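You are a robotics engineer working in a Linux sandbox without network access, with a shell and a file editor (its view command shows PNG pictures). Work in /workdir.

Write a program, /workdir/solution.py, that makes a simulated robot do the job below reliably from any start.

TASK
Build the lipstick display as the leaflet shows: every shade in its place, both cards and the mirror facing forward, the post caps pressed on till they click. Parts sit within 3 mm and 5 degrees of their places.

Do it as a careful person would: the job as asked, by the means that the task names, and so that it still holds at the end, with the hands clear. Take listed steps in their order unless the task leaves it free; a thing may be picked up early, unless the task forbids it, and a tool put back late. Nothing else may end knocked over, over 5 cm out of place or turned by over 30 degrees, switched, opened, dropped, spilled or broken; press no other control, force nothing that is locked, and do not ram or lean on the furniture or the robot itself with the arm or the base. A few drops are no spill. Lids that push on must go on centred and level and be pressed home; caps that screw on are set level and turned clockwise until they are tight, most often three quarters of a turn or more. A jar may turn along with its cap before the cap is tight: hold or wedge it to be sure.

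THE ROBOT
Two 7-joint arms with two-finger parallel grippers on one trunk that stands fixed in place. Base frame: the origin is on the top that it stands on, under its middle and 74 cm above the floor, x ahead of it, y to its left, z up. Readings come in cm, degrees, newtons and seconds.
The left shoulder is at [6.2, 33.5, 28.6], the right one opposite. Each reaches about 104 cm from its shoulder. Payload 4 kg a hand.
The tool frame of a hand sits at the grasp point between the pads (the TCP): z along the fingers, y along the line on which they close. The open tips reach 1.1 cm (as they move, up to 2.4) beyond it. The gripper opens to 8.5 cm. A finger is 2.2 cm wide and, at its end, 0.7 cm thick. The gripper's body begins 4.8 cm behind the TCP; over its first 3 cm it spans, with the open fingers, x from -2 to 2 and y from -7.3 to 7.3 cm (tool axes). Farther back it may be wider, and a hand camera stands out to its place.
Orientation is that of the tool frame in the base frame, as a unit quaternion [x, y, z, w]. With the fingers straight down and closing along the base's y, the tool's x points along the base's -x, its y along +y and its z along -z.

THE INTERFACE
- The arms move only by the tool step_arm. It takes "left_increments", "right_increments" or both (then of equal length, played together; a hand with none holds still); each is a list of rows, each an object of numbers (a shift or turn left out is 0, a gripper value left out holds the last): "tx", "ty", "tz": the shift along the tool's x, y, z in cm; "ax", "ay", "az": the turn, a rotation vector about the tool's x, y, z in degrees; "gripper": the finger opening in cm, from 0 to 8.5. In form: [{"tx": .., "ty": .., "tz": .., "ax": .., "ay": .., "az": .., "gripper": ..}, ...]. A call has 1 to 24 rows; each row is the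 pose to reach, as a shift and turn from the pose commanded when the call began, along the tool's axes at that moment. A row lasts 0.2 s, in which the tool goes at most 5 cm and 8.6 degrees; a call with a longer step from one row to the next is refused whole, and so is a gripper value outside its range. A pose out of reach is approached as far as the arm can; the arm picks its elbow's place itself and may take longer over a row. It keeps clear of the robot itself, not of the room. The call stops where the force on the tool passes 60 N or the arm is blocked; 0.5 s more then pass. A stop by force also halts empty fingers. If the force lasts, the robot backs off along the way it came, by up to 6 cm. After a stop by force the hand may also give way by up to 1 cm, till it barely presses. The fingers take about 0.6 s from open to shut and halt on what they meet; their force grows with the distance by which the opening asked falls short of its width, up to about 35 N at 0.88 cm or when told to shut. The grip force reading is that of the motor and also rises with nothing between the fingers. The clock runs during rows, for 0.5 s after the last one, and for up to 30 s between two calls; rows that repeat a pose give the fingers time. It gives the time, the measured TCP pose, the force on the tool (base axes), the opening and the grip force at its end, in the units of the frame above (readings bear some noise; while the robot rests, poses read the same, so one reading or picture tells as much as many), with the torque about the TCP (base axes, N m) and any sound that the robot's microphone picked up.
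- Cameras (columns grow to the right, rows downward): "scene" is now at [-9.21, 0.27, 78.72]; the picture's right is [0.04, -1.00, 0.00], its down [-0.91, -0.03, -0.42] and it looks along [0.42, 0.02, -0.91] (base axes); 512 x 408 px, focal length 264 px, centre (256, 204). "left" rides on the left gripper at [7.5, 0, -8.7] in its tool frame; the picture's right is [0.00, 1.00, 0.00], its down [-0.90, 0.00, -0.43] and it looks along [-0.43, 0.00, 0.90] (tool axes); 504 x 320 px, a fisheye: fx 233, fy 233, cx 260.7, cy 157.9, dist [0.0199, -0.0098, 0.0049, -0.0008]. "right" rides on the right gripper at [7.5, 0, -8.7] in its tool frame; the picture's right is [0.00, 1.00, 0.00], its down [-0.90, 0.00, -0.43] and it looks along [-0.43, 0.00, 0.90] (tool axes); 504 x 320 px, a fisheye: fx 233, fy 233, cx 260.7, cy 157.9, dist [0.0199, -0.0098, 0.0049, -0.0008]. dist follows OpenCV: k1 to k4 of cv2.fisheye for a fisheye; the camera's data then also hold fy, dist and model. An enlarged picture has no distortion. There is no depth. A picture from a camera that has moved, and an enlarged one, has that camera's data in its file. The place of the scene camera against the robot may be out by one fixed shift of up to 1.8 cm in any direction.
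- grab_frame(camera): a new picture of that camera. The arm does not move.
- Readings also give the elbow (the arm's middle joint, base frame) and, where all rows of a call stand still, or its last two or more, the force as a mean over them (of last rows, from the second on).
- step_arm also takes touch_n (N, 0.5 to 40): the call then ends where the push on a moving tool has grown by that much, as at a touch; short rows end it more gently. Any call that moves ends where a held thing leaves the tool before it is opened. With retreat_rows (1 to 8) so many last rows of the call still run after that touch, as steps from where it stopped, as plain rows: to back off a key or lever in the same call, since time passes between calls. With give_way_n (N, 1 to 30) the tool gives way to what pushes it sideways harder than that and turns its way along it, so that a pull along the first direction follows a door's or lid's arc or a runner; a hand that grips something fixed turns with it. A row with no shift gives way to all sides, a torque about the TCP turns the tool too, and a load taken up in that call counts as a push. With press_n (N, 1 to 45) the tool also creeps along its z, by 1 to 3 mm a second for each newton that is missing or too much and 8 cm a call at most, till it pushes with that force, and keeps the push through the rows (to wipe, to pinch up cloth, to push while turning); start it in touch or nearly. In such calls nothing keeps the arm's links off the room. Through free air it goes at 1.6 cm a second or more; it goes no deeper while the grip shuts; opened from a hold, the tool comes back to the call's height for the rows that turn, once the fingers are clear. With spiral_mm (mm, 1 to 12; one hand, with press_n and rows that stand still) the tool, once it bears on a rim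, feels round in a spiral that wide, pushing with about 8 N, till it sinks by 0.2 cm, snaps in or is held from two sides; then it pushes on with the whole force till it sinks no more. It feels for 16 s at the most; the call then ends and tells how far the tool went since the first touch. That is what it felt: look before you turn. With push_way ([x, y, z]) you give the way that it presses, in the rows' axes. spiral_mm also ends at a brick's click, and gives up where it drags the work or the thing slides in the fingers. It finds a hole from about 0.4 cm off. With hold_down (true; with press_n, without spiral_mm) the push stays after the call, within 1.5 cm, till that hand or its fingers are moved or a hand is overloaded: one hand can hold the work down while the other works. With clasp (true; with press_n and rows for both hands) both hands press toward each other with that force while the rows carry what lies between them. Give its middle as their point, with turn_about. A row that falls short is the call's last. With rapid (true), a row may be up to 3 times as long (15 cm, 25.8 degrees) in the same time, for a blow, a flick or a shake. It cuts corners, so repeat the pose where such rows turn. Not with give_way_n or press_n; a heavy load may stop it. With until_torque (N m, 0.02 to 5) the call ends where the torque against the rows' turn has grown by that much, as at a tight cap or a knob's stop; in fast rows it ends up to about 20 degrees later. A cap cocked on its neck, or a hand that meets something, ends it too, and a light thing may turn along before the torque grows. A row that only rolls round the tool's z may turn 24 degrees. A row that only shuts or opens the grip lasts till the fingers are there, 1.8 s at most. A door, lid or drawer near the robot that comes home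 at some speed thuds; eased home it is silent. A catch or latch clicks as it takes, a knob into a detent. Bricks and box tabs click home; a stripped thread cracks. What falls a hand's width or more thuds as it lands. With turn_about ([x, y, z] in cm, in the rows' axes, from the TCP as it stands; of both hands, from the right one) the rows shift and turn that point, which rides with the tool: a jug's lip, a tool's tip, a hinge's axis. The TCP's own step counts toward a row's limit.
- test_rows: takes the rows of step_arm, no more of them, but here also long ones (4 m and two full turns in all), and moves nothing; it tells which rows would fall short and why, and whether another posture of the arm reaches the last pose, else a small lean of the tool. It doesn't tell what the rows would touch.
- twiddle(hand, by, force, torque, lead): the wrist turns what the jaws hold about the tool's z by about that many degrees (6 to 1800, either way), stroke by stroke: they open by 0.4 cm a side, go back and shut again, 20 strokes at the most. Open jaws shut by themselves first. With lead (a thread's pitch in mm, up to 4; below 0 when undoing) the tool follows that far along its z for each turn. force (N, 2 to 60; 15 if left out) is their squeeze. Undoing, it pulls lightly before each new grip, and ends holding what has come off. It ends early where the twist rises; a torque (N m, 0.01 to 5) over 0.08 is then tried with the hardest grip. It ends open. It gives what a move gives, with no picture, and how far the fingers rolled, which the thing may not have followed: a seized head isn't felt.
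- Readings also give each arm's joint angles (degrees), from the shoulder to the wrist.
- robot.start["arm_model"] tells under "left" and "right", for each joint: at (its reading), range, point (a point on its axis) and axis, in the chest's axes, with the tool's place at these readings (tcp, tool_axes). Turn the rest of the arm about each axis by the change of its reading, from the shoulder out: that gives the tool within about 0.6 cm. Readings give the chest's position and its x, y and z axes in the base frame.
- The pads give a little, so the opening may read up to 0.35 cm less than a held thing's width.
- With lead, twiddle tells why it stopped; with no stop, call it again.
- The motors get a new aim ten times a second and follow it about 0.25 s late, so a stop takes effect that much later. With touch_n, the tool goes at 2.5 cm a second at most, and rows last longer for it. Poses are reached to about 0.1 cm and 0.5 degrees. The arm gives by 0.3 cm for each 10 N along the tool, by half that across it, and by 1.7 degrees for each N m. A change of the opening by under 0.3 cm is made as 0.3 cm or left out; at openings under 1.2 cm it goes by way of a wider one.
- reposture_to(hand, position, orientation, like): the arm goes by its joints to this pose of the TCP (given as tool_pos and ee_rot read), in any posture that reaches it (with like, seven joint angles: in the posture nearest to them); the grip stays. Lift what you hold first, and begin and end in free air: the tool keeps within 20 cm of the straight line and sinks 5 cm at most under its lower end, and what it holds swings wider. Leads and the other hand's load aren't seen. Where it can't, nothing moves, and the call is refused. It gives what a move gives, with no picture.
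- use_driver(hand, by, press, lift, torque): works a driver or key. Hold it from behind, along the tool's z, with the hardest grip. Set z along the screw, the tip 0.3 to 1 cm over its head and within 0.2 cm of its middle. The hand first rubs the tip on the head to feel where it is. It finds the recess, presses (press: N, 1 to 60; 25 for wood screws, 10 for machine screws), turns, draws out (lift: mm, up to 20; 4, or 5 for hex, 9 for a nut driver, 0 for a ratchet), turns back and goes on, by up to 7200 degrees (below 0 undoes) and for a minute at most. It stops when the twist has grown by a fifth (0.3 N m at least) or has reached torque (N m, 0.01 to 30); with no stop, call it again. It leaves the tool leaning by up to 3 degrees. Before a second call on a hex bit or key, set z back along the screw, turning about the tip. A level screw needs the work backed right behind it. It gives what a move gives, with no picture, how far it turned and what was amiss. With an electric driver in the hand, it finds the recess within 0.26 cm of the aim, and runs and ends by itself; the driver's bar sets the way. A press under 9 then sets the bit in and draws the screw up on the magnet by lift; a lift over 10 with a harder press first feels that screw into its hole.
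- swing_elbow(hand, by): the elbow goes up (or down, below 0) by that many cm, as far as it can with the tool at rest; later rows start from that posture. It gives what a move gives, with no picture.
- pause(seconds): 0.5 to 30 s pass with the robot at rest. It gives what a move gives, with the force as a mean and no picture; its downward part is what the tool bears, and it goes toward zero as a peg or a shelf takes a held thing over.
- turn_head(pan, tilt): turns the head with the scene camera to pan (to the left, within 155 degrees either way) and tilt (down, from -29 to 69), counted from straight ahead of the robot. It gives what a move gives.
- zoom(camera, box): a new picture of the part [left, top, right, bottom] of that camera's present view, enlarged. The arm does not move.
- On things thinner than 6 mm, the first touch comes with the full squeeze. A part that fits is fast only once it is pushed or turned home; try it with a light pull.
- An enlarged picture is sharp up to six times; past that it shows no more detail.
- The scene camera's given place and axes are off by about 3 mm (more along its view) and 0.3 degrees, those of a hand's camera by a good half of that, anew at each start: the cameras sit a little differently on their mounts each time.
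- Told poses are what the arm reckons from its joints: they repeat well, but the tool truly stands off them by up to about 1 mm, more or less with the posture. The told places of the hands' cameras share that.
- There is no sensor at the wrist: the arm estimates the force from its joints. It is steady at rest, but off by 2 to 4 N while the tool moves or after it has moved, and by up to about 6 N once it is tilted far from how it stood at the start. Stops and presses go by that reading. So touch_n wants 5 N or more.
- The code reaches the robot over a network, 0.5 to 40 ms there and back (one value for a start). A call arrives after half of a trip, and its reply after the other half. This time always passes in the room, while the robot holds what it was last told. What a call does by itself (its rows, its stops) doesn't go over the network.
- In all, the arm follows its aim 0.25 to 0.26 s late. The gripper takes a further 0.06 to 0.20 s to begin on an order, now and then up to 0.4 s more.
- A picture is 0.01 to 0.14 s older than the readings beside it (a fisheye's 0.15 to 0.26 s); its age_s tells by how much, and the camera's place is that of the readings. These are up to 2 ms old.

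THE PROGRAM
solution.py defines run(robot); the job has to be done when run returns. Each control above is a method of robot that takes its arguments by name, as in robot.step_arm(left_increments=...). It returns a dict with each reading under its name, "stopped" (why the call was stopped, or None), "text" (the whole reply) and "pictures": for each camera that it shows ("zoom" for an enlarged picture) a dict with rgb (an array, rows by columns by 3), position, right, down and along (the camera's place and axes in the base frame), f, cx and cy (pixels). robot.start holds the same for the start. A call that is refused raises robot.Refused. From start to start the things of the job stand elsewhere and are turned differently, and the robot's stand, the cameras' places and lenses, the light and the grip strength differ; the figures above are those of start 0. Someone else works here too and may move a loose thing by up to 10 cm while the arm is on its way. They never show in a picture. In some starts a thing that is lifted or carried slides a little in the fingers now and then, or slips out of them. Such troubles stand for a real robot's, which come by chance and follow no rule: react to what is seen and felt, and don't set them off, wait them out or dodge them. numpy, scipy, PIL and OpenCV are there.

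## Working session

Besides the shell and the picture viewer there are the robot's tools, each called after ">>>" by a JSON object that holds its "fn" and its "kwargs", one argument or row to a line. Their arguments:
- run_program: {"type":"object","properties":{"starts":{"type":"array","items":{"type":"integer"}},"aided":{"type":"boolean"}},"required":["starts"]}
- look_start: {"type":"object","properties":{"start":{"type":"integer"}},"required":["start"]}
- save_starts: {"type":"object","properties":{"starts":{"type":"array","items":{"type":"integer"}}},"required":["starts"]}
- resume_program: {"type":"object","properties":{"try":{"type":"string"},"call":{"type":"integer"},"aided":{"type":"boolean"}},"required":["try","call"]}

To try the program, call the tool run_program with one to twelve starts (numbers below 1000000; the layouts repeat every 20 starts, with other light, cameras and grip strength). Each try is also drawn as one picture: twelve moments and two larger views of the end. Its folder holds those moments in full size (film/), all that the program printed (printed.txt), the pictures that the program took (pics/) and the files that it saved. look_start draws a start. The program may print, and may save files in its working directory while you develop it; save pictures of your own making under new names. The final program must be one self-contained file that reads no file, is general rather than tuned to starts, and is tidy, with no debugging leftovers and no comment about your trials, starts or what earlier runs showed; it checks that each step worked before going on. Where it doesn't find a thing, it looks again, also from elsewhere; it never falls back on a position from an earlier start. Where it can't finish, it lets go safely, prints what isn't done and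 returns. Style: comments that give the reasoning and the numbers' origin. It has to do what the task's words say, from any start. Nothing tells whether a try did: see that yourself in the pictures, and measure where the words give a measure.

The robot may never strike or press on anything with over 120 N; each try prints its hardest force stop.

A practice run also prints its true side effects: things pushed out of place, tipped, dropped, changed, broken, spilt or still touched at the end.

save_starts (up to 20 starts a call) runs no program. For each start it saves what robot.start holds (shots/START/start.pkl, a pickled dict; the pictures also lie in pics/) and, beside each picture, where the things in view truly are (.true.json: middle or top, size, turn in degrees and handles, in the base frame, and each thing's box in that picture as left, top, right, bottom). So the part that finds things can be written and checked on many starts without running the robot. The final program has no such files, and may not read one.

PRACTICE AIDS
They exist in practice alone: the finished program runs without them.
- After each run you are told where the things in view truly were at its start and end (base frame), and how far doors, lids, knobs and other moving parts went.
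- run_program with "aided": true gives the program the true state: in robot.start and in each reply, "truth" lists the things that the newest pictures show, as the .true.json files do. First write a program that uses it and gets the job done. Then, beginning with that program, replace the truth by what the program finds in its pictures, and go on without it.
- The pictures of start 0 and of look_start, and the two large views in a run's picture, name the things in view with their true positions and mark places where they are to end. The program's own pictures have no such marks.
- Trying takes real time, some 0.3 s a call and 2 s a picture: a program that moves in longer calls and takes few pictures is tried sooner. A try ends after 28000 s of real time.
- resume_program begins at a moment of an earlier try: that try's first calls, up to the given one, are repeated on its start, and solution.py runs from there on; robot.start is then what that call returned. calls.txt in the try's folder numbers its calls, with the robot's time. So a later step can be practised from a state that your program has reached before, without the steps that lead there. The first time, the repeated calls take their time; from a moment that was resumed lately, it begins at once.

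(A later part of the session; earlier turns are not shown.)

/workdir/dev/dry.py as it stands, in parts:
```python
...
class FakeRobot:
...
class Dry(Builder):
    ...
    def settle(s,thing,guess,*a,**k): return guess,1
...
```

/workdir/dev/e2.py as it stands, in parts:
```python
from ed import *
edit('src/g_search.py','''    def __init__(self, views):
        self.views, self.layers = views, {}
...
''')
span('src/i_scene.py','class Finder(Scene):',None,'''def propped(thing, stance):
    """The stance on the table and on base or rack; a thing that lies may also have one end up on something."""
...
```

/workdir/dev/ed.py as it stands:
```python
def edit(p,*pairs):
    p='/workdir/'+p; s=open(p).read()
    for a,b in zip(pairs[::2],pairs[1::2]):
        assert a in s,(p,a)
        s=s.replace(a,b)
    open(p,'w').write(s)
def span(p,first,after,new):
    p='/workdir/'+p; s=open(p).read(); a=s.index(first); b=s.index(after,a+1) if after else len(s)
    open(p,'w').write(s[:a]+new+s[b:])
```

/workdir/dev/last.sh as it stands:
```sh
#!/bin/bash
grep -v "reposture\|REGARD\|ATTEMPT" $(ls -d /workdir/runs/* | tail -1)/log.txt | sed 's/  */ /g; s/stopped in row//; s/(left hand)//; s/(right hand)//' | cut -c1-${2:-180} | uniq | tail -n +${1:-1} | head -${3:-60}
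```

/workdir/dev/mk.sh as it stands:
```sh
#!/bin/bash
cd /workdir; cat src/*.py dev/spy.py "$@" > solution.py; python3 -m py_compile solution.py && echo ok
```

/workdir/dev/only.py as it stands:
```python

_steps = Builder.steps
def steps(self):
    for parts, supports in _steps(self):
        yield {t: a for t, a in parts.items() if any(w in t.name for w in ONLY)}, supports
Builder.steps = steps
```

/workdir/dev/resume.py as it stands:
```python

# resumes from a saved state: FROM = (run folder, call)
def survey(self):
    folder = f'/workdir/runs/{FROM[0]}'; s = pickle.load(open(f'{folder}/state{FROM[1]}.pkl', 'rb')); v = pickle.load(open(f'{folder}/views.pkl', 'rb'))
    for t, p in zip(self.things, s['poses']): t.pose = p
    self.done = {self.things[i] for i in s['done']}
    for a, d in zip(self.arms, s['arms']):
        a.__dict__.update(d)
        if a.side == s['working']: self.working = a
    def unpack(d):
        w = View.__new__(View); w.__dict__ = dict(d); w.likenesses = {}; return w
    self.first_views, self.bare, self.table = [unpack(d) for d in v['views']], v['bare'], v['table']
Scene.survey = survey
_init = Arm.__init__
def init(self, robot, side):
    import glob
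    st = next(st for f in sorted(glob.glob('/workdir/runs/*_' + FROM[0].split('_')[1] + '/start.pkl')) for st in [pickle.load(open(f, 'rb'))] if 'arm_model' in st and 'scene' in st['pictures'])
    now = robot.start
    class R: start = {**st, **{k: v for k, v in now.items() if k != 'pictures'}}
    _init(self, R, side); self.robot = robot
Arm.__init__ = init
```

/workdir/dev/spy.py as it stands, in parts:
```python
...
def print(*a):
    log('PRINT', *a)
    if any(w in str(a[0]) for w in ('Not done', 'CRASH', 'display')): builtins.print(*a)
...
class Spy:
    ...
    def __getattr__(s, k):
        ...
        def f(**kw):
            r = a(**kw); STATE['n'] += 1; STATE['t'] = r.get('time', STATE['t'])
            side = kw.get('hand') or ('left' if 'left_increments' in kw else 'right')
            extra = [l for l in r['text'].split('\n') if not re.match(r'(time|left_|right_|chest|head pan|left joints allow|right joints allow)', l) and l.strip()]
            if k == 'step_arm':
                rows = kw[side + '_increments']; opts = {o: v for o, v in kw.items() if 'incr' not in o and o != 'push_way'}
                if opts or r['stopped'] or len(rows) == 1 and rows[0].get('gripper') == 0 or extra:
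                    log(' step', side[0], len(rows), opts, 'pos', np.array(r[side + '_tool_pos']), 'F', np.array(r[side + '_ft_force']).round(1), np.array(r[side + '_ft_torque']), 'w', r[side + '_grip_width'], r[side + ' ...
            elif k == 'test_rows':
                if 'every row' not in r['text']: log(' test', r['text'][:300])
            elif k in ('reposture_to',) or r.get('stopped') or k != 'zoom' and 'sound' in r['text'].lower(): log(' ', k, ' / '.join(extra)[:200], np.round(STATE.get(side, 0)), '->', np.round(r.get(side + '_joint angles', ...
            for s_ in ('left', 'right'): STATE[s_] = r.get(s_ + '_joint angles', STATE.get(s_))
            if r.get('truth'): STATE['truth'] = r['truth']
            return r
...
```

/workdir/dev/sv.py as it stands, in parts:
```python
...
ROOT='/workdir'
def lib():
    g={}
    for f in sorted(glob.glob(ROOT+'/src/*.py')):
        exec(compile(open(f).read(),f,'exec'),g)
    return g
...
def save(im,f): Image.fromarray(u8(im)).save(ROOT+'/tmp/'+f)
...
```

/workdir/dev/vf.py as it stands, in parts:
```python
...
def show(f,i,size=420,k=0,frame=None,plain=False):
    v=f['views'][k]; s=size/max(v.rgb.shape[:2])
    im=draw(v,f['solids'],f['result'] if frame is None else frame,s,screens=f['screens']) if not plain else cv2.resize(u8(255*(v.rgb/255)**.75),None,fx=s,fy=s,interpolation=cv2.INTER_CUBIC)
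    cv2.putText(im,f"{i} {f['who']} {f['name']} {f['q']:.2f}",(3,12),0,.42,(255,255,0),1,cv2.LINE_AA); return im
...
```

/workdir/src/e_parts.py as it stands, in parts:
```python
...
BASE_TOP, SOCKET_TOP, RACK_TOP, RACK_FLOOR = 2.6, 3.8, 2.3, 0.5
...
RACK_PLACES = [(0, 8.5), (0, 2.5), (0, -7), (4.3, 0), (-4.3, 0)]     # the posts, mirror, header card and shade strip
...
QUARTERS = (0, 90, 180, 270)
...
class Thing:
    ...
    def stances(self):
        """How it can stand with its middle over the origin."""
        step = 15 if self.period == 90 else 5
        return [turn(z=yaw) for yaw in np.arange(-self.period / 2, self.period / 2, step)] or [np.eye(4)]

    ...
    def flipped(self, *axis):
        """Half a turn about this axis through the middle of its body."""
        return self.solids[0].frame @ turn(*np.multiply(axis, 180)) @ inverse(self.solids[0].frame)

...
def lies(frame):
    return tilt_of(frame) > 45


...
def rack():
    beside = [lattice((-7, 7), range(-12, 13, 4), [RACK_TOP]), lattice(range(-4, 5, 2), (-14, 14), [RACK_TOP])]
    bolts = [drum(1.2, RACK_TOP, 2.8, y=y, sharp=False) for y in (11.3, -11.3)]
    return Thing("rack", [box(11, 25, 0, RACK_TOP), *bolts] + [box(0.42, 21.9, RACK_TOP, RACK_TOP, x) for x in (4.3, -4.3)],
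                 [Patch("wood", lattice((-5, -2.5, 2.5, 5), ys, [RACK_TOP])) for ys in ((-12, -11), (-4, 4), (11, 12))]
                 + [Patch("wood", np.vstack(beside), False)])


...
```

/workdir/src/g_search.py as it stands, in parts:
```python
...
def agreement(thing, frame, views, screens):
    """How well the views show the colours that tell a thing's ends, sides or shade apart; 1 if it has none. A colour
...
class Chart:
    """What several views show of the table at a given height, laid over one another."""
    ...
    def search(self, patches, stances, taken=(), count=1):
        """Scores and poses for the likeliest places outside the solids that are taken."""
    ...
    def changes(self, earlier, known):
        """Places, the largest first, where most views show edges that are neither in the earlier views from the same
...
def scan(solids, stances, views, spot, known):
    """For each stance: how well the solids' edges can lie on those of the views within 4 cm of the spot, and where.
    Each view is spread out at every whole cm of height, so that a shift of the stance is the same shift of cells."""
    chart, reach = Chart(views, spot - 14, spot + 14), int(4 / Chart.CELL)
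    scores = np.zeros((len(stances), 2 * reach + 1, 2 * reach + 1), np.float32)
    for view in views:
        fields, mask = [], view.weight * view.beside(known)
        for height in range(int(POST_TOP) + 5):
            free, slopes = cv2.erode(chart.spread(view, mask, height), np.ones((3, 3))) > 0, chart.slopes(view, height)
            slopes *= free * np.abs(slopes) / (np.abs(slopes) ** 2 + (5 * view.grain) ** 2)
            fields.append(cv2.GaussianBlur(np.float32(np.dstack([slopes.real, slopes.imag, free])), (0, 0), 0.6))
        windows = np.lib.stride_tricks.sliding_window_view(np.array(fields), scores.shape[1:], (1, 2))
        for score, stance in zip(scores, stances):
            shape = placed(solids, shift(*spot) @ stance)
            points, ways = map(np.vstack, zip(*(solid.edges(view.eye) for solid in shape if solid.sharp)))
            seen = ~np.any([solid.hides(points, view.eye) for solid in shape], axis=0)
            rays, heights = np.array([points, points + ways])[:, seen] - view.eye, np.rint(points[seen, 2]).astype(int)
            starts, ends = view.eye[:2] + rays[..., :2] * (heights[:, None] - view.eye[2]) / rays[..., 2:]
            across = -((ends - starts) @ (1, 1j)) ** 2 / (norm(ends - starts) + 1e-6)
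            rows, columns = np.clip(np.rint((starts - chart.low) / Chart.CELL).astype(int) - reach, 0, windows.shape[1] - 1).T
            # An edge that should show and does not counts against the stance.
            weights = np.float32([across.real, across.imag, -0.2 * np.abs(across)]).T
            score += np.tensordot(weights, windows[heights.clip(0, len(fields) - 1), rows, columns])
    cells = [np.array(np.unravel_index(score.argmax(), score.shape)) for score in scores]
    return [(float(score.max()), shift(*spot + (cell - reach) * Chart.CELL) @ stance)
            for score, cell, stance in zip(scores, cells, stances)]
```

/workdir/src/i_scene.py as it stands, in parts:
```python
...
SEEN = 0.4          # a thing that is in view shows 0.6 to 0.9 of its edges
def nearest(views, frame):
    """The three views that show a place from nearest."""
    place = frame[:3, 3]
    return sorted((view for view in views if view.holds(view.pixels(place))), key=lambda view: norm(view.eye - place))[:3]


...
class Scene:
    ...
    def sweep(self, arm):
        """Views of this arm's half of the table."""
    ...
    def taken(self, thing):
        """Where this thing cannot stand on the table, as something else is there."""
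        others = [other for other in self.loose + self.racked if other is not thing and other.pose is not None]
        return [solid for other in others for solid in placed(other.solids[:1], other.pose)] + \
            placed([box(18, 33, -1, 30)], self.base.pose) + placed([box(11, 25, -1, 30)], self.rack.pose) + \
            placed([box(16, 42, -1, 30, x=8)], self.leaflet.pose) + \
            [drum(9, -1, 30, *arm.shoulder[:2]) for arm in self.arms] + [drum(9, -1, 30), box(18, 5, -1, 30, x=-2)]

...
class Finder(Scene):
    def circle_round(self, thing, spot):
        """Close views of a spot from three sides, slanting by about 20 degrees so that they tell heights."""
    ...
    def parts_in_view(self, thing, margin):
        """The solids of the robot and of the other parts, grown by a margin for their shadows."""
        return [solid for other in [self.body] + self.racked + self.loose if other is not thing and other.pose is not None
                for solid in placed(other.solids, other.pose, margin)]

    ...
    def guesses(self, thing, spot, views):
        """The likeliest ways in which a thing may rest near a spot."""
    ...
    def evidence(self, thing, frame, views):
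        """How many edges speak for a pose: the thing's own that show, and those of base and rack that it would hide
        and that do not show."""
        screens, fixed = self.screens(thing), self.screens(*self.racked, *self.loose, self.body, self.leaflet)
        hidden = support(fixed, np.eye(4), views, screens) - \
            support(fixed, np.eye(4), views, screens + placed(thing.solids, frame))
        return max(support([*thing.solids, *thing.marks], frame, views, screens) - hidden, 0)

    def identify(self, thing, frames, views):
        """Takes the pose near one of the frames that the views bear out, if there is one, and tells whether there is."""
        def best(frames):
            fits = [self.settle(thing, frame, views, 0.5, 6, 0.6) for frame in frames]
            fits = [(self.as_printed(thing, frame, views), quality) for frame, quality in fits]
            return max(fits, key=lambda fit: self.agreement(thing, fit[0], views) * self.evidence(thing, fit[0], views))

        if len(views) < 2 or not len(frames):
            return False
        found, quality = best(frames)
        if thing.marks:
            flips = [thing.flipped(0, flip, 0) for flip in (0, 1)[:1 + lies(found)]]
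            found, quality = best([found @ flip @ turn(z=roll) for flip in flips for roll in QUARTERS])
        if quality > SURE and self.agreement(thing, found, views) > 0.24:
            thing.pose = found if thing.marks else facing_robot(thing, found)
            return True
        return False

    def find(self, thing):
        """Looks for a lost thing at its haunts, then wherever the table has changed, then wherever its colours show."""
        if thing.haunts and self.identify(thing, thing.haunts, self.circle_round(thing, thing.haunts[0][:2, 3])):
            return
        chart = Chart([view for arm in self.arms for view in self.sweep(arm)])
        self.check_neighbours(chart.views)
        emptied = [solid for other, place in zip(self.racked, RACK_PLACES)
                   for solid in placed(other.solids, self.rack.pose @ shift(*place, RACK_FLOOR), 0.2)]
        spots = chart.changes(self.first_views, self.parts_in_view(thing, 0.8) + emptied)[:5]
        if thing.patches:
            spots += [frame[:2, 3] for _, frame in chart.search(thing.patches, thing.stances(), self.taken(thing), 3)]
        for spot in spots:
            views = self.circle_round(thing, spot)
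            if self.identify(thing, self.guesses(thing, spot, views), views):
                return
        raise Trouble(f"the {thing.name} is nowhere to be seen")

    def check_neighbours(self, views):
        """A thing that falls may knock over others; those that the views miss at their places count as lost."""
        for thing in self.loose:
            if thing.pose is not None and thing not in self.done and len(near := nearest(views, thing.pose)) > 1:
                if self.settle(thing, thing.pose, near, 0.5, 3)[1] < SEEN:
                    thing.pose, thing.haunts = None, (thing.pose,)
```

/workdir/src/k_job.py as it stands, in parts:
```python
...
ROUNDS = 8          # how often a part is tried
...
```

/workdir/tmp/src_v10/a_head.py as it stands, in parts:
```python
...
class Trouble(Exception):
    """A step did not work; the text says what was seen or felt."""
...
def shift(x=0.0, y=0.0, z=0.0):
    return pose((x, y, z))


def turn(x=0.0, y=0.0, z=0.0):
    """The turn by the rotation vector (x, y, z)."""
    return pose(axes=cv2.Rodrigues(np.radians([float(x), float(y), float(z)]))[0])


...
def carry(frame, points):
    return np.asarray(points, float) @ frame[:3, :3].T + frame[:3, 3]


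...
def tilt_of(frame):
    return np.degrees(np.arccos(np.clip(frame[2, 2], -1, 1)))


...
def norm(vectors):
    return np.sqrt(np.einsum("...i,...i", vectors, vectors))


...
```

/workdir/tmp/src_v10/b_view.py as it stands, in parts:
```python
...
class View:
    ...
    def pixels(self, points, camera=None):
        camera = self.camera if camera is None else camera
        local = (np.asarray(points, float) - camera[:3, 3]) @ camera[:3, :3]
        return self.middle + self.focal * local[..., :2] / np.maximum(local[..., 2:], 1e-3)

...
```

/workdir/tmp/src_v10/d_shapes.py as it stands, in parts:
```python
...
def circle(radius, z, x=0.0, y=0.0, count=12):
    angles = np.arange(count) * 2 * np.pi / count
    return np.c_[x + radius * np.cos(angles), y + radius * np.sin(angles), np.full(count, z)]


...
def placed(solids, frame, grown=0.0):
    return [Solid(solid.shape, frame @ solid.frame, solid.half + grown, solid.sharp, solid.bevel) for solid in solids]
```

```bash
cd /workdir/dev; cat idc.py; cat > t9.py <<'E'
from sv import *
from dry import FakeRobot
import importlib
G2=lib(); 
def load(run,k):
    d=pickle.load(open(f'{ROOT}/runs/{run}/id{k}.pkl','rb')); b=G2['Builder'](FakeRobot(0))
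    for t,p in zip(b.things,d['things']): t.pose=p
    th=b.things[d['index']]; found=th.pose; th.pose=None
    def un(x):
        v=G2['View'].__new__(G2['View']); v.__dict__=dict(x); v.likenesses={}; return v
    return b,th,found,[un(v) for v in d['views']],d
if __name__=='__main__':
  ims=[]
  for run,k in (('051_start46',1),('053_start46',2)):
    b,th,found,views,d=load(run,k)
    o=[o for o in d['truth'] if 'header' in o['name']][0]
    T=shift(*o['centre'])@turn(z=o['yaw']+90)@turn(y=90)@shift(*-th.middle)
    for name,F in (('true',T),('found',found)):
        F2,q=b.settle(th,F,views,0.5,6,0.6)
        print(run,name,carry(F2,th.middle).round(2),round(tilt_of(F2)),'q',round(q,2),'ev',round(b.evidence(th,F2,views)),'ag',round(b.agreement(th,F2,views),2))
    print([(carry(g,th.middle).round(1).tolist(),round(tilt_of(g))) for g in b.guesses(th,d['spot'],views)])
    row=[]
    for v in views:
        im=v.rgb.copy()
        for F,c in ((T,(0,255,0)),(found,(255,0,0))):
            for p in v.pixels(carry(F,th.corners)): cv2.circle(im,tuple(int(x) for x in p),3,c,-1)
        row.append(cv2.resize(im,(480,400)))
    ims.append(np.hstack(row))
  Image.fromarray(np.vstack(ims)).save(ROOT+'/tmp/a.png')
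E
rm -f ../tmp/a.png; python3 t9.py
```

```text
from sv import *
FIT=G["fit"]; import dry,time; G["fit"]=FIT
from dataclasses import replace
b=Builder(dry.FakeRobot(0)); ims=[]
for a in sys.argv[1:]:
    r,n=a.split(':'); d=pickle.load(open(f'{ROOT}/runs/{r}/id{n}.pkl','rb'))
    for t,p in zip(b.things,d['things']): t.pose=p
    th=b.things[d['index']]; th.pose=None; V=[unpack(v) for v in d['views']]; t0=time.time()
    spot=d['spot'] if d.get('spot') is not None else carry(d['guess'],th.middle)[:2]
    fr=b.guesses(th,spot[:2],V); ok=b.identify(th,fr,V); F=th.pose if ok else fr[0]
    c=[(o['centre'],o['tilt'],o['yaw']) for o in d['truth'] or [] if all(w in o['name'].split() for w in th.name.split())]
    print(a,th.name,ok,carry(F,th.middle).round(1),round(tilt_of(F)),'x',F[:3,0].round(1),'y',F[:3,1].round(1),c,np.round([b.agreement(replace(th,tells=[p]),F,V) for p in th.tells],2),'q',round(b.settle(th,F,V,.1,1)[1],2),round(time.time()-t0),flush=True)
    for v in (V*3)[:3]: im=draw(v,th.solids,F,1.5,crop=30); ims.append(cv2.resize(im,None,fx=330/max(im.shape),fy=330/max(im.shape)))
save(tile(ims,3),'a.png')
051_start46 true [46.46 26.84  0.12] 91 q 0.91 ev 207 ag 0.94
051_start46 found [46.46 26.84  0.12] 91 q 0.91 ev 208 ag 0.94
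[([46.5, 27.6, 1.5], 112), ([46.5, 26.0, 0.2], 90), ([46.3, 27.6, 1.5], 68), ([46.1, 27.6, 2.6], 90), ([46.1, 27.8, 2.0], 90), ([46.5, 26.0, 0.2], 90), ([46.3, 27.6, 1.5], 112), ([46.1, 27.4, 1.5], 112), ([46.3, 26.0, 2.0], 90), ([46.3, 27.6, 3.3], 68)]
053_start46 true [42.   33.46  2.44] 91 q 0.93 ev 364 ag 0.94
053_start46 found [41.71 33.41  1.3 ] 110 q 0.56 ev 36 ag 0.79
[([41.9, 34.2, 2.6], 90), ([41.7, 34.2, 3.9], 68), ([41.7, 34.2, 3.3], 68), ([41.9, 34.2, 2.6], 90), ([41.7, 34.4, 3.3], 68), ([35.1, 34.2, 3.3], 112), ([35.1, 34.0, 3.9], 112), ([41.7, 34.2, 3.9], 68), ([35.1, 31.4, 3.9], 112), ([41.9, 32.6, 3.3], 68)]
```

View /workdir/tmp/a.png

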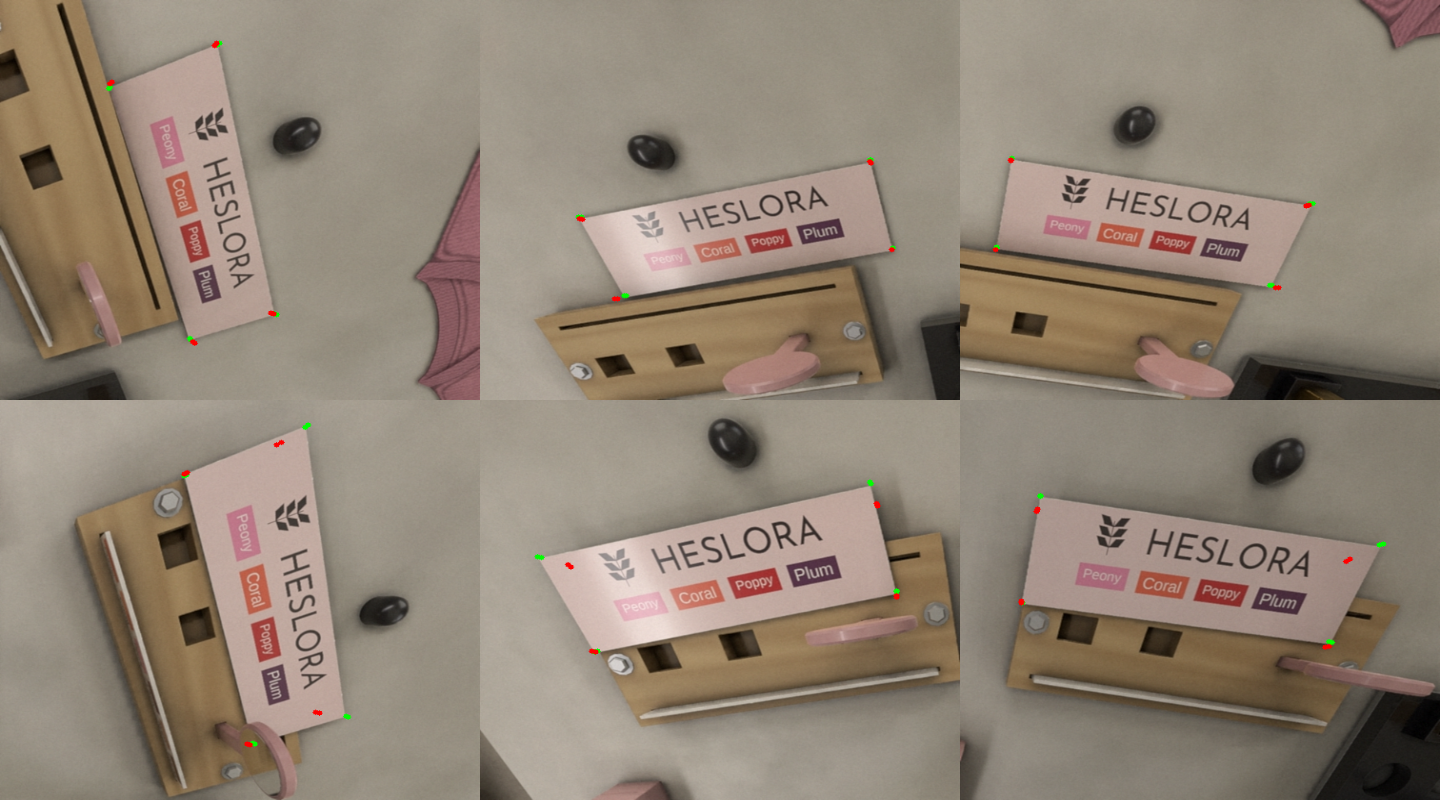

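```bash
cd /workdir/dev; cat > e_tmp.py <<'E'
from ed import *
edit('src/g_search.py','Chart(views, spot - 14, spot + 14)','Chart(views, spot - 16, spot + 16)')
edit('src/i_scene.py','''        if thing.marks:
            flips = [thing.flipped(0, flip, 0) for flip in (0, 1)[:1 + lies(found)]]
            found, quality = best([found @ flip @ turn(z=roll) for flip in flips for roll in QUARTERS])
''','''        flips = [thing.flipped(0, flip, 0) for flip in (0, 1)[:1 + lies(found)]]
        twins = [found @ flip @ turn(z=roll) for flip in flips for roll in QUARTERS] if thing.marks else [found]
        found, quality = best(twins)
''')
span('src/i_scene.py','    def find(self, thing):','    def check_neighbours','''    def spots_to_search(self, thing):
        """A lost thing's first haunt, then wherever the table has changed, then wherever the thing's colours show."""
        yield from (carry(frame, thing.middle)[:2] for frame in thing.haunts[:1])
        chart = Chart([view for arm in self.arms for view in self.sweep(arm)])
        self.check_neighbours(chart.views)
        emptied = [solid for other, place in zip(self.racked, RACK_PLACES)
                   for solid in placed(other.solids, self.rack.pose @ shift(*place, RACK_FLOOR), 0.2)]
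        yield from chart.changes(self.first_views, self.parts_in_view(thing, 0.8) + emptied)[:5]
        if thing.patches:
            yield from (frame[:2, 3] for _, frame in chart.search(thing.patches, thing.stances(), self.taken(thing), 3))

    def find(self, thing):
        for spot in self.spots_to_search(thing):
            views = self.circle_round(thing, spot)
            haunts = [frame for frame in thing.haunts if norm(carry(frame, thing.middle)[:2] - spot) < 4]
            if self.identify(thing, haunts + self.guesses(thing, spot, views), views):
                return self.check_neighbours(views)
        raise Trouble(f"the {thing.name} is nowhere to be seen")

''')
edit('src/i_scene.py','''            if thing.pose is not None and thing not in self.done and len(near := nearest(views, thing.pose)) > 1:
                if self.settle(thing, thing.pose, near, 0.5, 3)[1] < SEEN:
                    thing.pose, thing.haunts = None, (thing.pose,)''','''            if thing.pose is not None and thing not in self.done and len(near := nearest(views, thing.pose)) > 1:
                if 0 < self.settle(thing, thing.pose, near, 0.5, 3)[1] < SEEN:      # 0 if it is hidden
                    thing.pose, thing.haunts = None, (thing.pose,)''')
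E
python3 e_tmp.py; sed -i 's/^    for v in (V\*3).*//; s/^save(tile.*//' idc.py; python3 idc.py 051_start46:1 053_start46:2 053_start46:1 035_start45:0 033_start37:0 033_start37:1; cat idt.py | head -40; cat ../tmp/i_new1.txt | tail -30 | cut -c1-150
```

```text
051_start46:1 header card True [46.5 26.8  0.1] 91 x [-0.  0. -1.] y [-0.  1.  0.] [([46.6, 26.8, 0.2], 90, -89.0)] [0.84 1.   1.  ] q 0.91 16
053_start46:2 header card True [42.  33.5  2.4] 91 x [-0.  0. -1.] y [-0.  1.  0.] [([42.1, 33.4, 2.5], 90, -88.0)] [0.83 1.   1.  ] q 0.93 18
053_start46:1 header card True [45.4 33.3  1.3] 111 x [-0.4  0.  -0.9] y [0. 1. 0.] [([45.5, 33.3, 1.4], 110, -90.0)] [0.87 1.   1.  ] q 0.87 18
035_start45:0 header card True [50.3 51.6  1.4] 111 x [-0.4  0.  -0.9] y [-0.  1.  0.] [([50.3, 51.6, 1.4], 111, -90.0)] [0.93 1.   1.  ] q 0.89 18
033_start37:0 header card True [26.6 30.   0.1] 91 x [-0. -0. -1.] y [-0.  1. -0.] [([26.7, 30.1, 0.2], 90, -90.0)] [0.8 1.  1. ] q 0.81 18
033_start37:1 shade strip True [17. 25.  0.] 89 x [ 0.  0. -1.] y [0. 1. 0.] [([17.1, 25.1, 0.2], 90, -90.0)] [0.96 1.   1.  ] q 0.78 14
# test of guesses+identify on stored close views
from sv import *
FIT=G["fit"]; import dry,time; G["fit"]=FIT
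from dataclasses import replace
b=Builder(dry.FakeRobot(0)); rng=np.random.default_rng(0); ims=[]
for f in sorted(sum((glob.glob(f'{ROOT}/runs/{r}*/id*.pkl') for r in sys.argv[2:]),[]),key=lambda f:(f.split('/')[-2],int(f.split('id')[-1][:-4]))):
    d=pickle.load(open(f,'rb'))
    if not any(d['name'].endswith(w) for w in sys.argv[1].split(',')) or len(d['views'])<2: continue
    for t,p in zip(b.things,d['things']): t.pose=p
    th=b.things[d['index']]; old=th.pose; th.pose=None; mid=carry(d['guess'],th.middle)
    c=[o for o in d['truth'] if all(w in o['name'].split() for w in th.name.split()) and norm(np.array(o['centre'][:2])-mid[:2])<3]
    if not c and not (d['ok'] and 'cap' in th.name) and not f.endswith(('026_start8/id29.pkl','026_start8/id41.pkl')) and not os.environ.get('ALL'): continue
    V=[unpack(v) for v in d['views']]; spot=(np.array(c[0]['centre'][:2]) if c else mid[:2])+rng.uniform(-2,2,2); t0=time.time()
    fr=b.guesses(th,spot,V); t1=time.time(); ok=b.identify(th,fr,V)
    F=th.pose if ok else fr[0]; gap=(np.array(c[0]['centre'])-carry(F,th.middle)).round(1) if c else ''
    print(f.split('/')[-2][:3],f.split('start')[-1][:-4],th.name,ok,gap,round(tilt_of(F)),c and c[0]['tilt'],'old',old is not None and f"{norm(F[:3,2]-old[:3,2]):.1f} {norm(F[:3,0]-old[:3,0])*(th.period==360):.1f}",'agree',np.round([b.agreement(replace(th,tells=[p]),F,V) for p in th.tells],2),'q',round(b.settle(th,F,V,.1,1)[1],2),f'{t1-t0:.1f}s',flush=True)
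026 1/id7 post True [-0.   0.1  0. ] 91 90 old 0.1 0.0 agree [] q 0.79 27.1s
026 1/id9 post True [-0.   0.1  0. ] 0 0 old 0.0 0.0 agree [] q 0.71 25.4s
026 1/id15 mirror True [-0.   0.1  0.2] 91 90 old 0.0 0.0 agree [0.92 1.  ] q 0.73 8.0s
026 1/id22 wand pot True [-0.   0.   0.1] 91 90 old False agree [0.71] q 0.79 1.4s
026 1/id24 mirror True [-0.   0.1  0. ] 90 90 old 0.0 0.0 agree [0.98 1.  ] q 0.7 8.3s
026 2/id2 post False [-5.   3.1  6.3] 80 0 old False agree [] q 0.34 27.3s
026 2/id4 post True [-0.1  0.1 -0. ] 90 90 old 0.0 0.0 agree [] q 0.7 26.7s
026 2/id6 post True [-0.1 -0.   0. ] 89 90 old 0.0 0.0 agree [] q 0.71 25.8s
026 2/id7 post True [-0.1  0.1  0. ] 0 0 old 0.0 0.0 agree [] q 0.67 25.4s
026 2/id12 mirror True [-0.1  0.   0. ] 0 0 old False agree [0.23 0.93] q 0.57 7.9s
026 2/id14 mirror True [-0.1 -0.   0. ] 0 0 old False agree [0.53 0.95] q 0.6 8.6s
026 2/id20 wand pot True [-0.  -0.  -0.1] 90 90 old 0.0 0.0 agree [0.79] q 0.63 1.4s
026 2/id21 mirror False [-0.2  0.1  0. ] 0 0 old False agree [0.49 0.77] q 0.42 7.0s
026 2/id22 mirror True [-0.1 -0.  -0.2] 0 0 old False agree [0.83 0.58] q 0.53 6.0s
026 2/id24 mirror False [0.6 4.  0. ] 0 0 old False agree [0.38 0.98] q 0.29 6.8s
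026 2/id33 mirror True [-0.1  0.  -0.1] 0 0 old False agree [0.2  0.97] q 0.58 7.1s
026 2/id36 mirror True [-0.1 -0.  -0. ] 0 0 old False agree [0.62 0.97] q 0.59 7.4s
026 2/id40 mirror True [-0.1  0.  -0.1] 0 0 old False agree [0.11 0.88] q 0.56 7.2s
026 2/id43 mirror True [-0.1 -0.   0. ] 0 0 old False agree [0.44 0.95] q 0.61 7.7s
026 5/id1 post True [-0.1 -0.   0.2] 93 90 old 0.1 2.0 agree [] q 0.72 26.1s
026 5/id2 post True [-0.1  0.   0. ] 0 0 old False agree [] q 0.8 23.9s
026 5/id6 post True [-0.1  0.   0.1] 0 0 old 0.0 0.0 agree [] q 0.8 22.6s
026 5/id7 post True [-0.1  0.   0. ] 0 0 old 0.0 0.0 agree [] q 0.75 23.5s
026 5/id9 post cap True  90 [] old 0.1 0.0 agree [0.61] q 0.67 0.4s
026 5/id10 post cap True  90 [] old 0.1 0.0 agree [0.66] q 0.71 0.4s
Traceback (most recent call last):
  File "/workdir/dev/idt.py", line 15, in <module>
    F=th.pose if ok else fr[0]; gap=(np.array(c[0]['centre'])-carry(F,th.middle)).round(1) if c else ''
                         ~~^^^
IndexError: list index out of range
```

```bash
cd /workdir; cat > dev/lost.py <<'E'

_survey3 = Scene.survey
def survey(self):
    _survey3(self)
    for t in self.things:
        if t.name in LOST: t.pose, t.haunts = None, (t.pose,)
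Scene.survey = survey
E
cat > dev/from.py <<'E'
FROM=('053_start46',245)
ONLY=('header',); ROUNDS=3; LOST=('header card',)
E
dev/mk.sh dev/from.py dev/resume.py dev/only.py dev/lost.py
```

```text
ok
```

>>> {"fn": "resume_program", "kwargs": {
  "try": "053_start46",
  "call": 600,
  "aided": true
}}

```text
start 46: the program ran to its end; ended at 1388 s after 657 calls; force stops 0; side effects: none; picture: runs/054_start46/film.png
truly, at the start (base frame, cm): grooved post middle [37.0, 40.0, 8.9], turned -90.0 degrees; grooved post middle [37.0, 34.0, 8.9], turned -90.0 degrees; header card middle [41.3, 31.5, 4.0], turned -90.0 degrees; shade strip middle [32.7, 31.5, 2.4], turned -90.0 degrees; round mirror middle [37.0, 24.5, 6.6], turned -90.0 degrees; gloss riser middle [16.9, 49.0, 2.2], turned -5.0 degrees; wand pot middle [10.1, 6.7, 3.4], turned 119.0 degrees; red tester lipstick middle [40.4, -7.8, 3.6], turned 140.0 degrees; orange tester lipstick middle [14.8, -4.2, 3.6], turned 10.0 degrees; pink tester lipstick middle [16.5, -32.5, 3.6], turned 102.0 degrees; purple tester lipstick middle [30.2, -44.8, 3.6], turned -60.0 degrees; beige tester lipstick middle [22.5, -44.8, 3.6], turned -169.0 degrees; brown tester lipstick middle [14.8, -15.1, 3.6], turned 57.0 degrees; pink tester gloss middle [27.3, -32.3, 3.9], turned -75.0 degrees; orange tester gloss middle [39.6, -36.8, 3.9], turned -104.0 degrees; red tester gloss middle [32.8, -26.1, 3.9], turned -122.0 degrees
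truly, at the end (base frame, cm): grooved post middle [34.2, 10.7, 9.2], turned -90.0 degrees; grooved post middle [34.2, -12.7, 9.2], turned 90.0 degrees; header card middle [34.2, -1.1, 14.2], turned -90.0 degrees; shade strip middle [32.7, 31.5, 2.4], turned -90.0 degrees; round mirror middle [37.0, 24.5, 6.6], turned -90.0 degrees; gloss riser middle [16.9, 49.0, 2.2], turned -5.0 degrees; red tester lipstick middle [40.4, -7.8, 3.6], turned 140.0 degrees; orange tester lipstick middle [14.8, -4.2, 3.6], turned 10.0 degrees; pink tester lipstick middle [16.5, -32.5, 3.6], turned 102.0 degrees; purple tester lipstick middle [30.2, -44.8, 3.6], turned -60.0 degrees; beige tester lipstick middle [22.5, -44.8, 3.6], turned -169.0 degrees; brown tester lipstick middle [14.8, -15.1, 3.6], turned 57.0 degrees; pink tester gloss middle [27.3, -32.3, 3.9], turned -75.0 degrees; orange tester gloss middle [39.6, -36.8, 3.9], turned -104.0 degrees; red tester gloss middle [32.8, -26.1, 3.9], turned -122.0 degrees; purple tester gloss middle [39.8, -23.3, 3.9], turned -119.0 degrees
Not done: mirror, header card, shade strip, gloss riser, pink gloss, orange gloss, red gloss, purple gloss, red lipstick, orange lipstick, pink lipstick, purple lipstick, beige lipstick, brown lipstick, wand pot, post cap, post cap.
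```

```bash
cd /workdir; dev/last.sh 1 180 50
```

```text
[0 0s] CIRCLE header card [41.71 33.41]
[3 637s] step l 1 {} pos [32.19 44.04 25.21] F [ 3.2 -0.5 0.4] [0. 0.56 0.03] w 8.52 0.1 | stops so far: 1 
[4 639s] step l 9 {} pos [28.71 32.22 26.82] F [2.9 2.1 1. ] [-0.27 0.57 0. ] w 8.52 0.1 | stops so far: 1 
[6 641s] step l 2 {} pos [28.8 32.2 26.84] F [1.9 1.7 0.9] [-0.3 0.43 -0.07] w 8.52 0.0 | stops so far: 1 
[11 643s] step l 1 {} pos [28.79 32.2 26.84] F [2. 1.7 0.8] [-0.28 0.47 -0.05] w 8.52 0.0 | stops so far: 1 
[12 646s] step l 11 {} pos [34.29 22.53 26.77] F [1.9 1.1 1.6] [-0.26 0.43 0.07] w 8.52 0.0 | stops so far: 1 
[14 647s] step l 2 {} pos [34.29 22.56 26.78] F [1.9 1. 0.9] [-0.27 0.42 0.06] w 8.52 0.0 | stops so far: 1 
[19 649s] step l 1 {} pos [34.29 22.56 26.77] F [2.1 0.8 1. ] [-0.26 0.43 0.03] w 8.52 0.1 | stops so far: 1 
[20 652s] step l 6 {} pos [34.44 43.97 26.88] F [3.1 0. 0.9] [-0.06 0.47 -0.05] w 8.52 0.0 | stops so far: 1 
[22 654s] step l 2 {} pos [34.26 44. 26.86] F [2.1 0.8 1.5] [-0.11 0.3 -0.05] w 8.52 0.3 | stops so far: 1 
[24 655s] IDENT#0 header card 3 11 [38.43 33.35 2.53] yaw 1.0 tilt 110.6 -> [41.51 31.56 -0.31] yaw -0.0 tilt 0.4 TRUE gap [-0.09 -0.04 0.81] tilt 2 yaw -90.0
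[24 655s] FIND header card [41.51 31.56 -0.31] yaw -0.0 tilt 0.4 TRUE gap [-0.09 -0.04 0.81] tilt 2 yaw -90.0 [([41.4, 31.5, 4.0], 2)]
[24 655s] PLAN header card [41.51 31.56 -0.31] yaw -0.0 tilt 0.4 -> left pick yaw -90 to [34. -1. 10.] 0 put yaw -90 lean 0 cost 4.4
[27 671s] step l 1 {} pos [34.26 44. 26.86] F [2.2 0.9 1.5] [-0.14 0.3 -0.05] w 8.52 0.1 | stops so far: 1 
[28 674s] step l 11 {} pos [41.54 33.77 12.23] F [2.3 1.6 1. ] [-0.37 0.37 -0.04] w 2.24 0.0 | stops so far: 1 
[30 675s] step l 2 {} pos [41.53 33.76 12.23] F [2.7 1.7 0.6] [-0.37 0.41 -0.02] w 2.24 0.1 | stops so far: 1 
[33 677s] fit#0 look_again header card d [ 0.12 -0.08 0. ] [0. 0. 0.06] q 0.79 TRUE gap [-0.17 -0.16 0.81] tilt 2 yaw -90.0
[34 678s] step l 1 {} pos [41.56 33.9 12.22] F [2.5 1.1 0.9] [-0.32 0.39 -0.02] w 2.24 0.2 | stops so far: 1 
[35 682s] step l 15 {'touch_n': 8} pos [41.62 33.88 5.02] F [2.1 0.3 1.5] [-0.13 0.27 0. ] w 2.24 0.0 | stops so far: 1 
[37 683s] fit#1 look_again header card d [0.09 0.01 0. ] [ 0. 0. -0.26] q 0.88 TRUE gap [-0.16 -0.25 0.81] tilt 2 yaw -90.0
[38 683s] step l 1 {} pos [41.62 33.89 5.04] F [2.2 0.3 1.6] [-0.13 0.26 -0.04] w 2.24 0.1 | stops so far: 1 
[39 684s] step l 1 {} pos [41.34 33.94 5.01] F [-1.2 0.1 2.2] [-0.13 0.36 0.06] w 0.28 36.5 | stops so far: 1 
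[41 685s] fit#2 take header card d [-0.01 0.18 0. ] [0. 0. 0.] q 0.85 TRUE gap [-0.08 -0.24 0.81] tilt 0 yaw -90.0
[42 687s] step l 5 {} pos [41.54 33.96 7.94] F [2.7 0.2 1. ] [-0.12 0.54 -0.17] w 0.28 36.2 | stops so far: 1 
[44 688s] step l 2 {} pos [41.51 33.88 13.94] F [2.7 1.3 0.7] [-0.24 0.43 -0.04] w 0.28 36.6 | stops so far: 1 
[45 693s] step l 24 {} pos [41.03 15.24 15.26] F [2. 1.7 0.6] [-0.25 0.4 -0.15] w 0.28 37.0 | stops so far: 1 
[46 698s] step l 22 {} pos [33.92 1.24 25.5 ] F [ 3. 2.3 -0.4] [-0.29 0.55 -0.1 ] w 0.28 37.1 | stops so far: 1 
[48 700s] step l 2 {} pos [34.07 1.26 25.57] F [ 2.2 2. -0.2] [-0.36 0.47 0. ] w 0.28 36.5 | stops so far: 1 
[50 701s] fit#3 regard/lower header card d [-0. 0. 0.] [-0.36 -0. 0.09] q 0.8 TRUE gap [ 0.02 -0.27 0.84] tilt 0 yaw -90.0
[51 701s] fit#4 sight header card d [0.06 0.02 0. ] [0. 0. 0.] q 0.84 
[52 702s] step l 1 {} pos [33.46 1.34 25.65] F [3.1 1.5 0.6] [-0.23 0.64 -0.08] w 0.28 36.5 | stops so far: 1 
[53 707s] step l 24 {'touch_n': 8} pos [33.5 1.23 22.09] F [1.3 0.8 1. ] [-0.12 0.22 0.17] w 0.28 36.6 | stops so far: 1 
[54 708s] step l 3 {'touch_n': 8} pos [33.57 1.19 21.68] F [2.1 2. 1.3] [-0.3 0.4 0.07] w 0.28 36.4 | stops so far: 1 
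[56 709s] PRINT header card levelled at [ 0. -0.05 -0.43] 0.0 3.99
[56 709s] PRINT Trouble: the header card hangs askew.
[58 710s] step l 1 {} pos [33.5 1.21 24.86] F [ 2.5 0.4 -0.4] [-0.19 0.34 -0.04] w 0.28 36.3 | stops so far: 1 
[59 715s] step l 24 {} pos [41.69 18.26 15.89] F [0.9 0. 1.3] [0.05 0.21 0.01] w 0.28 36.5 | stops so far: 1 
[60 720s] step l 19 {} pos [41.49 33.92 15.98] F [ 2.4 -0.7 1.3] [-0.03 0.37 -0.01] w 0.28 36.6 | stops so far: 1 
[62 722s] step l 4 {} pos [41.31 33.94 8.49] F [1.5 1.5 0.7] [-0.23 0.28 0.01] w 0.28 36.8 | stops so far: 1 
[64 723s] fit#5 regard/touch_down header card d [0. 0.01 0. ] [-0.09 -0. 0.16] q 0.81 TRUE gap [-0.06 -0.3 0.75] tilt 1 yaw -90.0
[65 724s] step l 1 {} pos [41.45 33.92 6.69] F [-2.9 0.7 20.6] [-0.21 0.23 -0.1 ] w 0.28 36.9 | stops so far: 1 
[66 725s] step l 24 {'touch_n': 6} pos [41.42 33.93 6.69] F [-0.1 1.1 2.5] [-0.17 0.1 -0.02] w 0.28 36.9 | stops so far: 1 /  3 : TOUCH 
[67 726s] step l 1 {} pos [41.39 33.83 6.68] F [0.8 0.7 0.8] [-0.1 0.18 -0.03] w 1.28 0.0 | stops so far: 1 
[68 728s] step l 7 {} pos [41.36 33.9 13.64] F [ 2.1 1. -0.1] [-0.19 0.36 -0.04] w 1.28 0.1 | stops so far: 1 
[71 728s] step l 1 {} pos [41.36 33.9 13.66] F [2. 1. 0.] [-0.24 0.36 -0.03] w 1.28 0.1 | stops so far: 1 
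[72 730s] step l 4 {} pos [32.32 33.9 20.67] F [2.7 1.5 0.5] [-0.26 0.54 -0.04] w 1.28 0.1 | stops so far: 1 
[74 731s] step l 2 {} pos [32.36 33.91 20.64] F [2.6 1.7 0.6] [-0.25 0.51 -0.03] w 1.28 0.1 | stops so far: 1 
[77 734s] fit#6 look_again header card d [-0.13 -0.27 0. ] [0. 0. 0.33] q 0.7 TRUE gap [-0.34 -0.11 0.81] tilt 0 yaw -90.0
[77 734s] PLAN header card [41.66 31.63 -0.31] yaw 0.1 tilt 0.4 -> left pick yaw -90 to [34. -1. 10.] 0 put yaw -90 lean 0 cost 4.4
[80 734s] step l 1 {} pos [32.36 33.91 20.64] F [2.5 1.6 0.6] [-0.24 0.5 -0.05] w 1.28 0.0 | stops so far: 1 
```

```bash
cd /workdir; sed -i 's/right joints allow)/right joints allow|stops so far)/' dev/spy.py; grep "PRINT\|FIND\|look_again\|regard/sink" runs/054_start46/log.txt | sed 's/  */ /g' | cut -c1-170 | uniq | sed -n 5,60p
```

```text
[56 709s] PRINT Trouble: the header card hangs askew.
[77 734s] fit#6 look_again header card d [-0.13 -0.27 0. ] [0. 0. 0.33] q 0.7 TRUE gap [-0.34 -0.11 0.81] tilt 0 yaw -90.0
[86 740s] fit#7 look_again header card d [-0.36 0.29 0. ] [ 0. 0. -0.04] q 0.62 TRUE gap [-0.06 0.25 0.81] tilt 0 yaw -90.0
[90 745s] fit#8 look_again header card d [-0.08 -0.01 0. ] [ 0. 0. -0.08] q 0.5 TRUE gap [-0.07 0.33 0.81] tilt 0 yaw -90.0
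[109 771s] PRINT header card levelled at [-0. 0.01 -0.4 ] 0.0 4.01
[109 771s] PRINT Trouble: the header card hangs askew.
[130 795s] fit#13 look_again header card d [-0.13 -0.19 0. ] [0. 0. 0.08] q 0.53 TRUE gap [-0.29 0.36 0.81] tilt 0 yaw -90.0
[139 801s] fit#14 look_again header card d [-0.07 0.31 0. ] [ 0. 0. -0.04] q 0.68 TRUE gap [0.02 0.43 0.81] tilt 0 yaw -90.0
[143 806s] fit#15 look_again header card d [-0.01 -0.07 0. ] [0. 0. 0.02] q 0.46 TRUE gap [-0.05 0.44 0.81] tilt 0 yaw -90.0
[148 810s] PRINT Trouble: the fingers closed to 0.3 cm, not on the header card.
[173 829s] FIND header card [41.11 31.76 0. ] yaw 0.8 tilt 2.6 TRUE gap [ 0.03 -0.21 0.5 ] tilt 2 yaw -90.0 [([41.2, 31.4, 4.0], 2)]
[182 852s] fit#17 look_again header card d [0.04 0.12 0. ] [ 0. 0. -0.78] q 0.69 TRUE gap [ 0.15 -0.25 0.5 ] tilt 2 yaw -90.0
[186 858s] fit#18 look_again header card d [-0.01 -0.03 0. ] [ 0. 0. -0.08] q 0.93 TRUE gap [ 0.12 -0.24 0.5 ] tilt 2 yaw -90.0
[205 884s] PRINT header card levelled at [ 0.04 0.06 -0.16] 0.0 4.12
[211 889s] PRINT header card levelled at [ 0.02 0.03 -0.1 ] 0.0 4.28
[224 903s] fit#24 regard/sink header card d [ 0. -0.02 0. ] [-0.03 -0. -0.02] q 0.67 TRUE gap [0.05 0.07 1.14] tilt 18 yaw -90.0
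[224 903s] PRINT header card foot at [-0.11 -0.11 2.66] 2.69
[229 912s] fit#25 regard/sink header card d [ 0. -0.01 0. ] [-0.11 -0. 0.07] q 0.85 TRUE gap [0.01 0.33 1.46] tilt 24 yaw -90.0
[229 912s] PRINT header card foot at [ 0.05 -0.25 -0.26] -0.16
[240 921s] fit#26 look_again header card d [-0. 0.04 0. ] [0. 0. 0.72] q 0.26 TRUE gap [ 0.09 -0.15 1.1 ] tilt 24 yaw -90.0
[240 921s] PRINT Trouble: the header card is not at the place where it should be.
[443 1135s] FIND header card none [([34.2, -1.1, 14.2], 24)]
[443 1135s] PRINT Trouble: the header card is nowhere to be seen.
[650 1364s] FIND header card none [([34.2, -1.1, 14.2], 24)]
[650 1364s] PRINT Trouble: the header card is nowhere to be seen.
[657 1388s] PRINT Not done: mirror, header card, shade strip, gloss riser, pink gloss, orange gloss, red gloss, purple gloss, red lipstick, orange lipstick, pink lipstick
```

```bash
cd /workdir; grep -h "levelled" runs/034*/log.txt runs/035*/log.txt runs/043*/log.txt | cut -c1-110 | head -40; grep -n "step l\|zoom" runs/054_start46/log.txt | sed -n '/\[20[0-9] /p;/\[21[0-9] /p;/\[22[0-9] /p' | sed 's/  */ /g' | cut -c1-170; ls runs/052_start46/pics | tail -12
```

```text
[384 418s] PRINT header card levelled at [ 0.03 -0.05  0.  ] 0.0
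[1012 1106s] PRINT shade strip levelled at [ 0.02 -0.06 -0.  ] -0.02
[380 430s] PRINT header card levelled at [ 0.1  -0.02 -0.01] 0.0
[852 1001s] PRINT shade strip levelled at [ 0.   -0.06 -0.01] -0.02
[385 423s] PRINT header card levelled at [0.03 0.05 0.  ] 0.0
[799 914s] PRINT shade strip levelled at [-0.01 -0.04 -0.02] -0.02
[386 432s] PRINT header card levelled at [-0.01 -0.    0.01] 0.02
[819 985s] PRINT shade strip levelled at [-0.04 -0.01 -0.02] -0.0
[400 461s] PRINT header card levelled at [ 0.02 -0.04  0.01] 0.0
[902 1125s] PRINT shade strip levelled at [-0.   -0.05  0.03] 0.02
[1432 1521s] PRINT shade strip levelled at [-0.02  0.03 -0.  ] -0.0
[387 423s] PRINT header card levelled at [ 0.02 -0.04 -0.01] 0.0
[817 946s] PRINT shade strip levelled at [ 0.02 -0.05 -0.03] -0.02
[386 431s] PRINT header card levelled at [-0.05 -0.    1.84] -0.14
[403 446s] PRINT header card levelled at [0.05 0.01 0.48] 0.2
[825 979s] PRINT shade strip levelled at [-0.01 -0.04  0.03] -0.02
[31 432s] PRINT header card levelled at [-0.08 -0.05  2.24] -0.22 4.16
[37 437s] PRINT header card levelled at [ 0.02 -0.08 -0.07] 0.26 2.01
[99 509s] PRINT shade strip levelled at [ 0.05 -0.07  0.05] 0.02 1.39
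139:[201 877s] step l 1 {} pos [33.52 1.29 25.54] F [2.9 1.1 1.4] [-0.01 0.46 -0.14] w 0.28 36.7 | stops so far: 1 
140:[202 882s] step l 24 {'touch_n': 8} pos [33.48 1.32 21.97] F [2.2 1. 3.2] [-0.07 0.24 0.06] w 0.28 36.9 | stops so far: 1 
141:[203 883s] step l 2 {'touch_n': 8} pos [33.51 1.3 21.91] F [2.3 0.7 7.5] [0.22 0.4 0.06] w 0.28 36.1 | stops so far: 1 
143:[207 885s] step l 2 {} pos [33.42 1.37 22.64] F [2.7 0. 0.4] [-0.02 0.44 -0.09] w 0.28 36.8 | stops so far: 1 
144:[208 886s] step l 1 {} pos [33.56 1.29 22.89] F [3.2 0.6 0.6] [-0.15 0.46 -0.03] w 0.28 36.6 | stops so far: 1 
145:[209 888s] step l 10 {'touch_n': 8} pos [33.44 1.25 21.87] F [ 1.5 -0.1 7.2] [0.39 0.4 0.06] w 0.28 36.6 | stops so far: 1 
147:[213 890s] step l 2 {} pos [33.48 1.31 22.56] F [2.6 1.1 0.1] [-0.3 0.45 -0.15] w 0.28 36.5 | stops so far: 1 
148:[214 891s] step l 1 {} pos [34.05 1.36 22.8 ] F [0.4 0.2 0.5] [-0.25 0.14 -0.05] w 0.28 36.8 | stops so far: 1 
152:[218 893s] step l 1 {} pos [34.13 1.29 22.47] F [2.2 1.1 1.3] [-0.16 0.27 0.06] w 0.28 36.3 | stops so far: 1 
153:[219 893s] step l 1 {} pos [34.13 1.29 22.2 ] F [2.8 0.6 0.2] [-0.18 0.54 0.05] w 0.28 36.7 | stops so far: 1 
154:[220 898s] step l 20 {'touch_n': 6} pos [34.19 1.25 20.51] F [2.2 1.1 4.7] [-0.65 0.5 0.04] w 0.28 36.9 | stops so far: 1 
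155:[222 902s] step l 24 {'touch_n': 6} pos [34.08 1.15 17.31] F [ 1.7 -1.5 -1. ] [-0.23 0.33 -0.04] w 0.28 36.6 | stops so far: 1 / stopped in row 19 (left hand): TOUCH 
159:[226 909s] step l 24 {'touch_n': 12} pos [34.2 1. 15.41] F [ 2.1 -3.9 8.4] [-0.87 0.43 -0.01] w 0.28 36.6 | stops so far: 1 
160:[227 911s] step l 9 {'touch_n': 12} pos [34.2 0.98 14.39] F [ 2.9 -9. 3.7] [0.03 0.52 0.02] w 0.28 35.6 | stops so far: 1 
441_zoom.json
441_zoom.png
445_zoom.json
445_zoom.png
446_zoom.json
446_zoom.png
450_zoom.json
450_zoom.png
455_zoom.json
455_zoom.png
466_zoom.json
466_zoom.png
```

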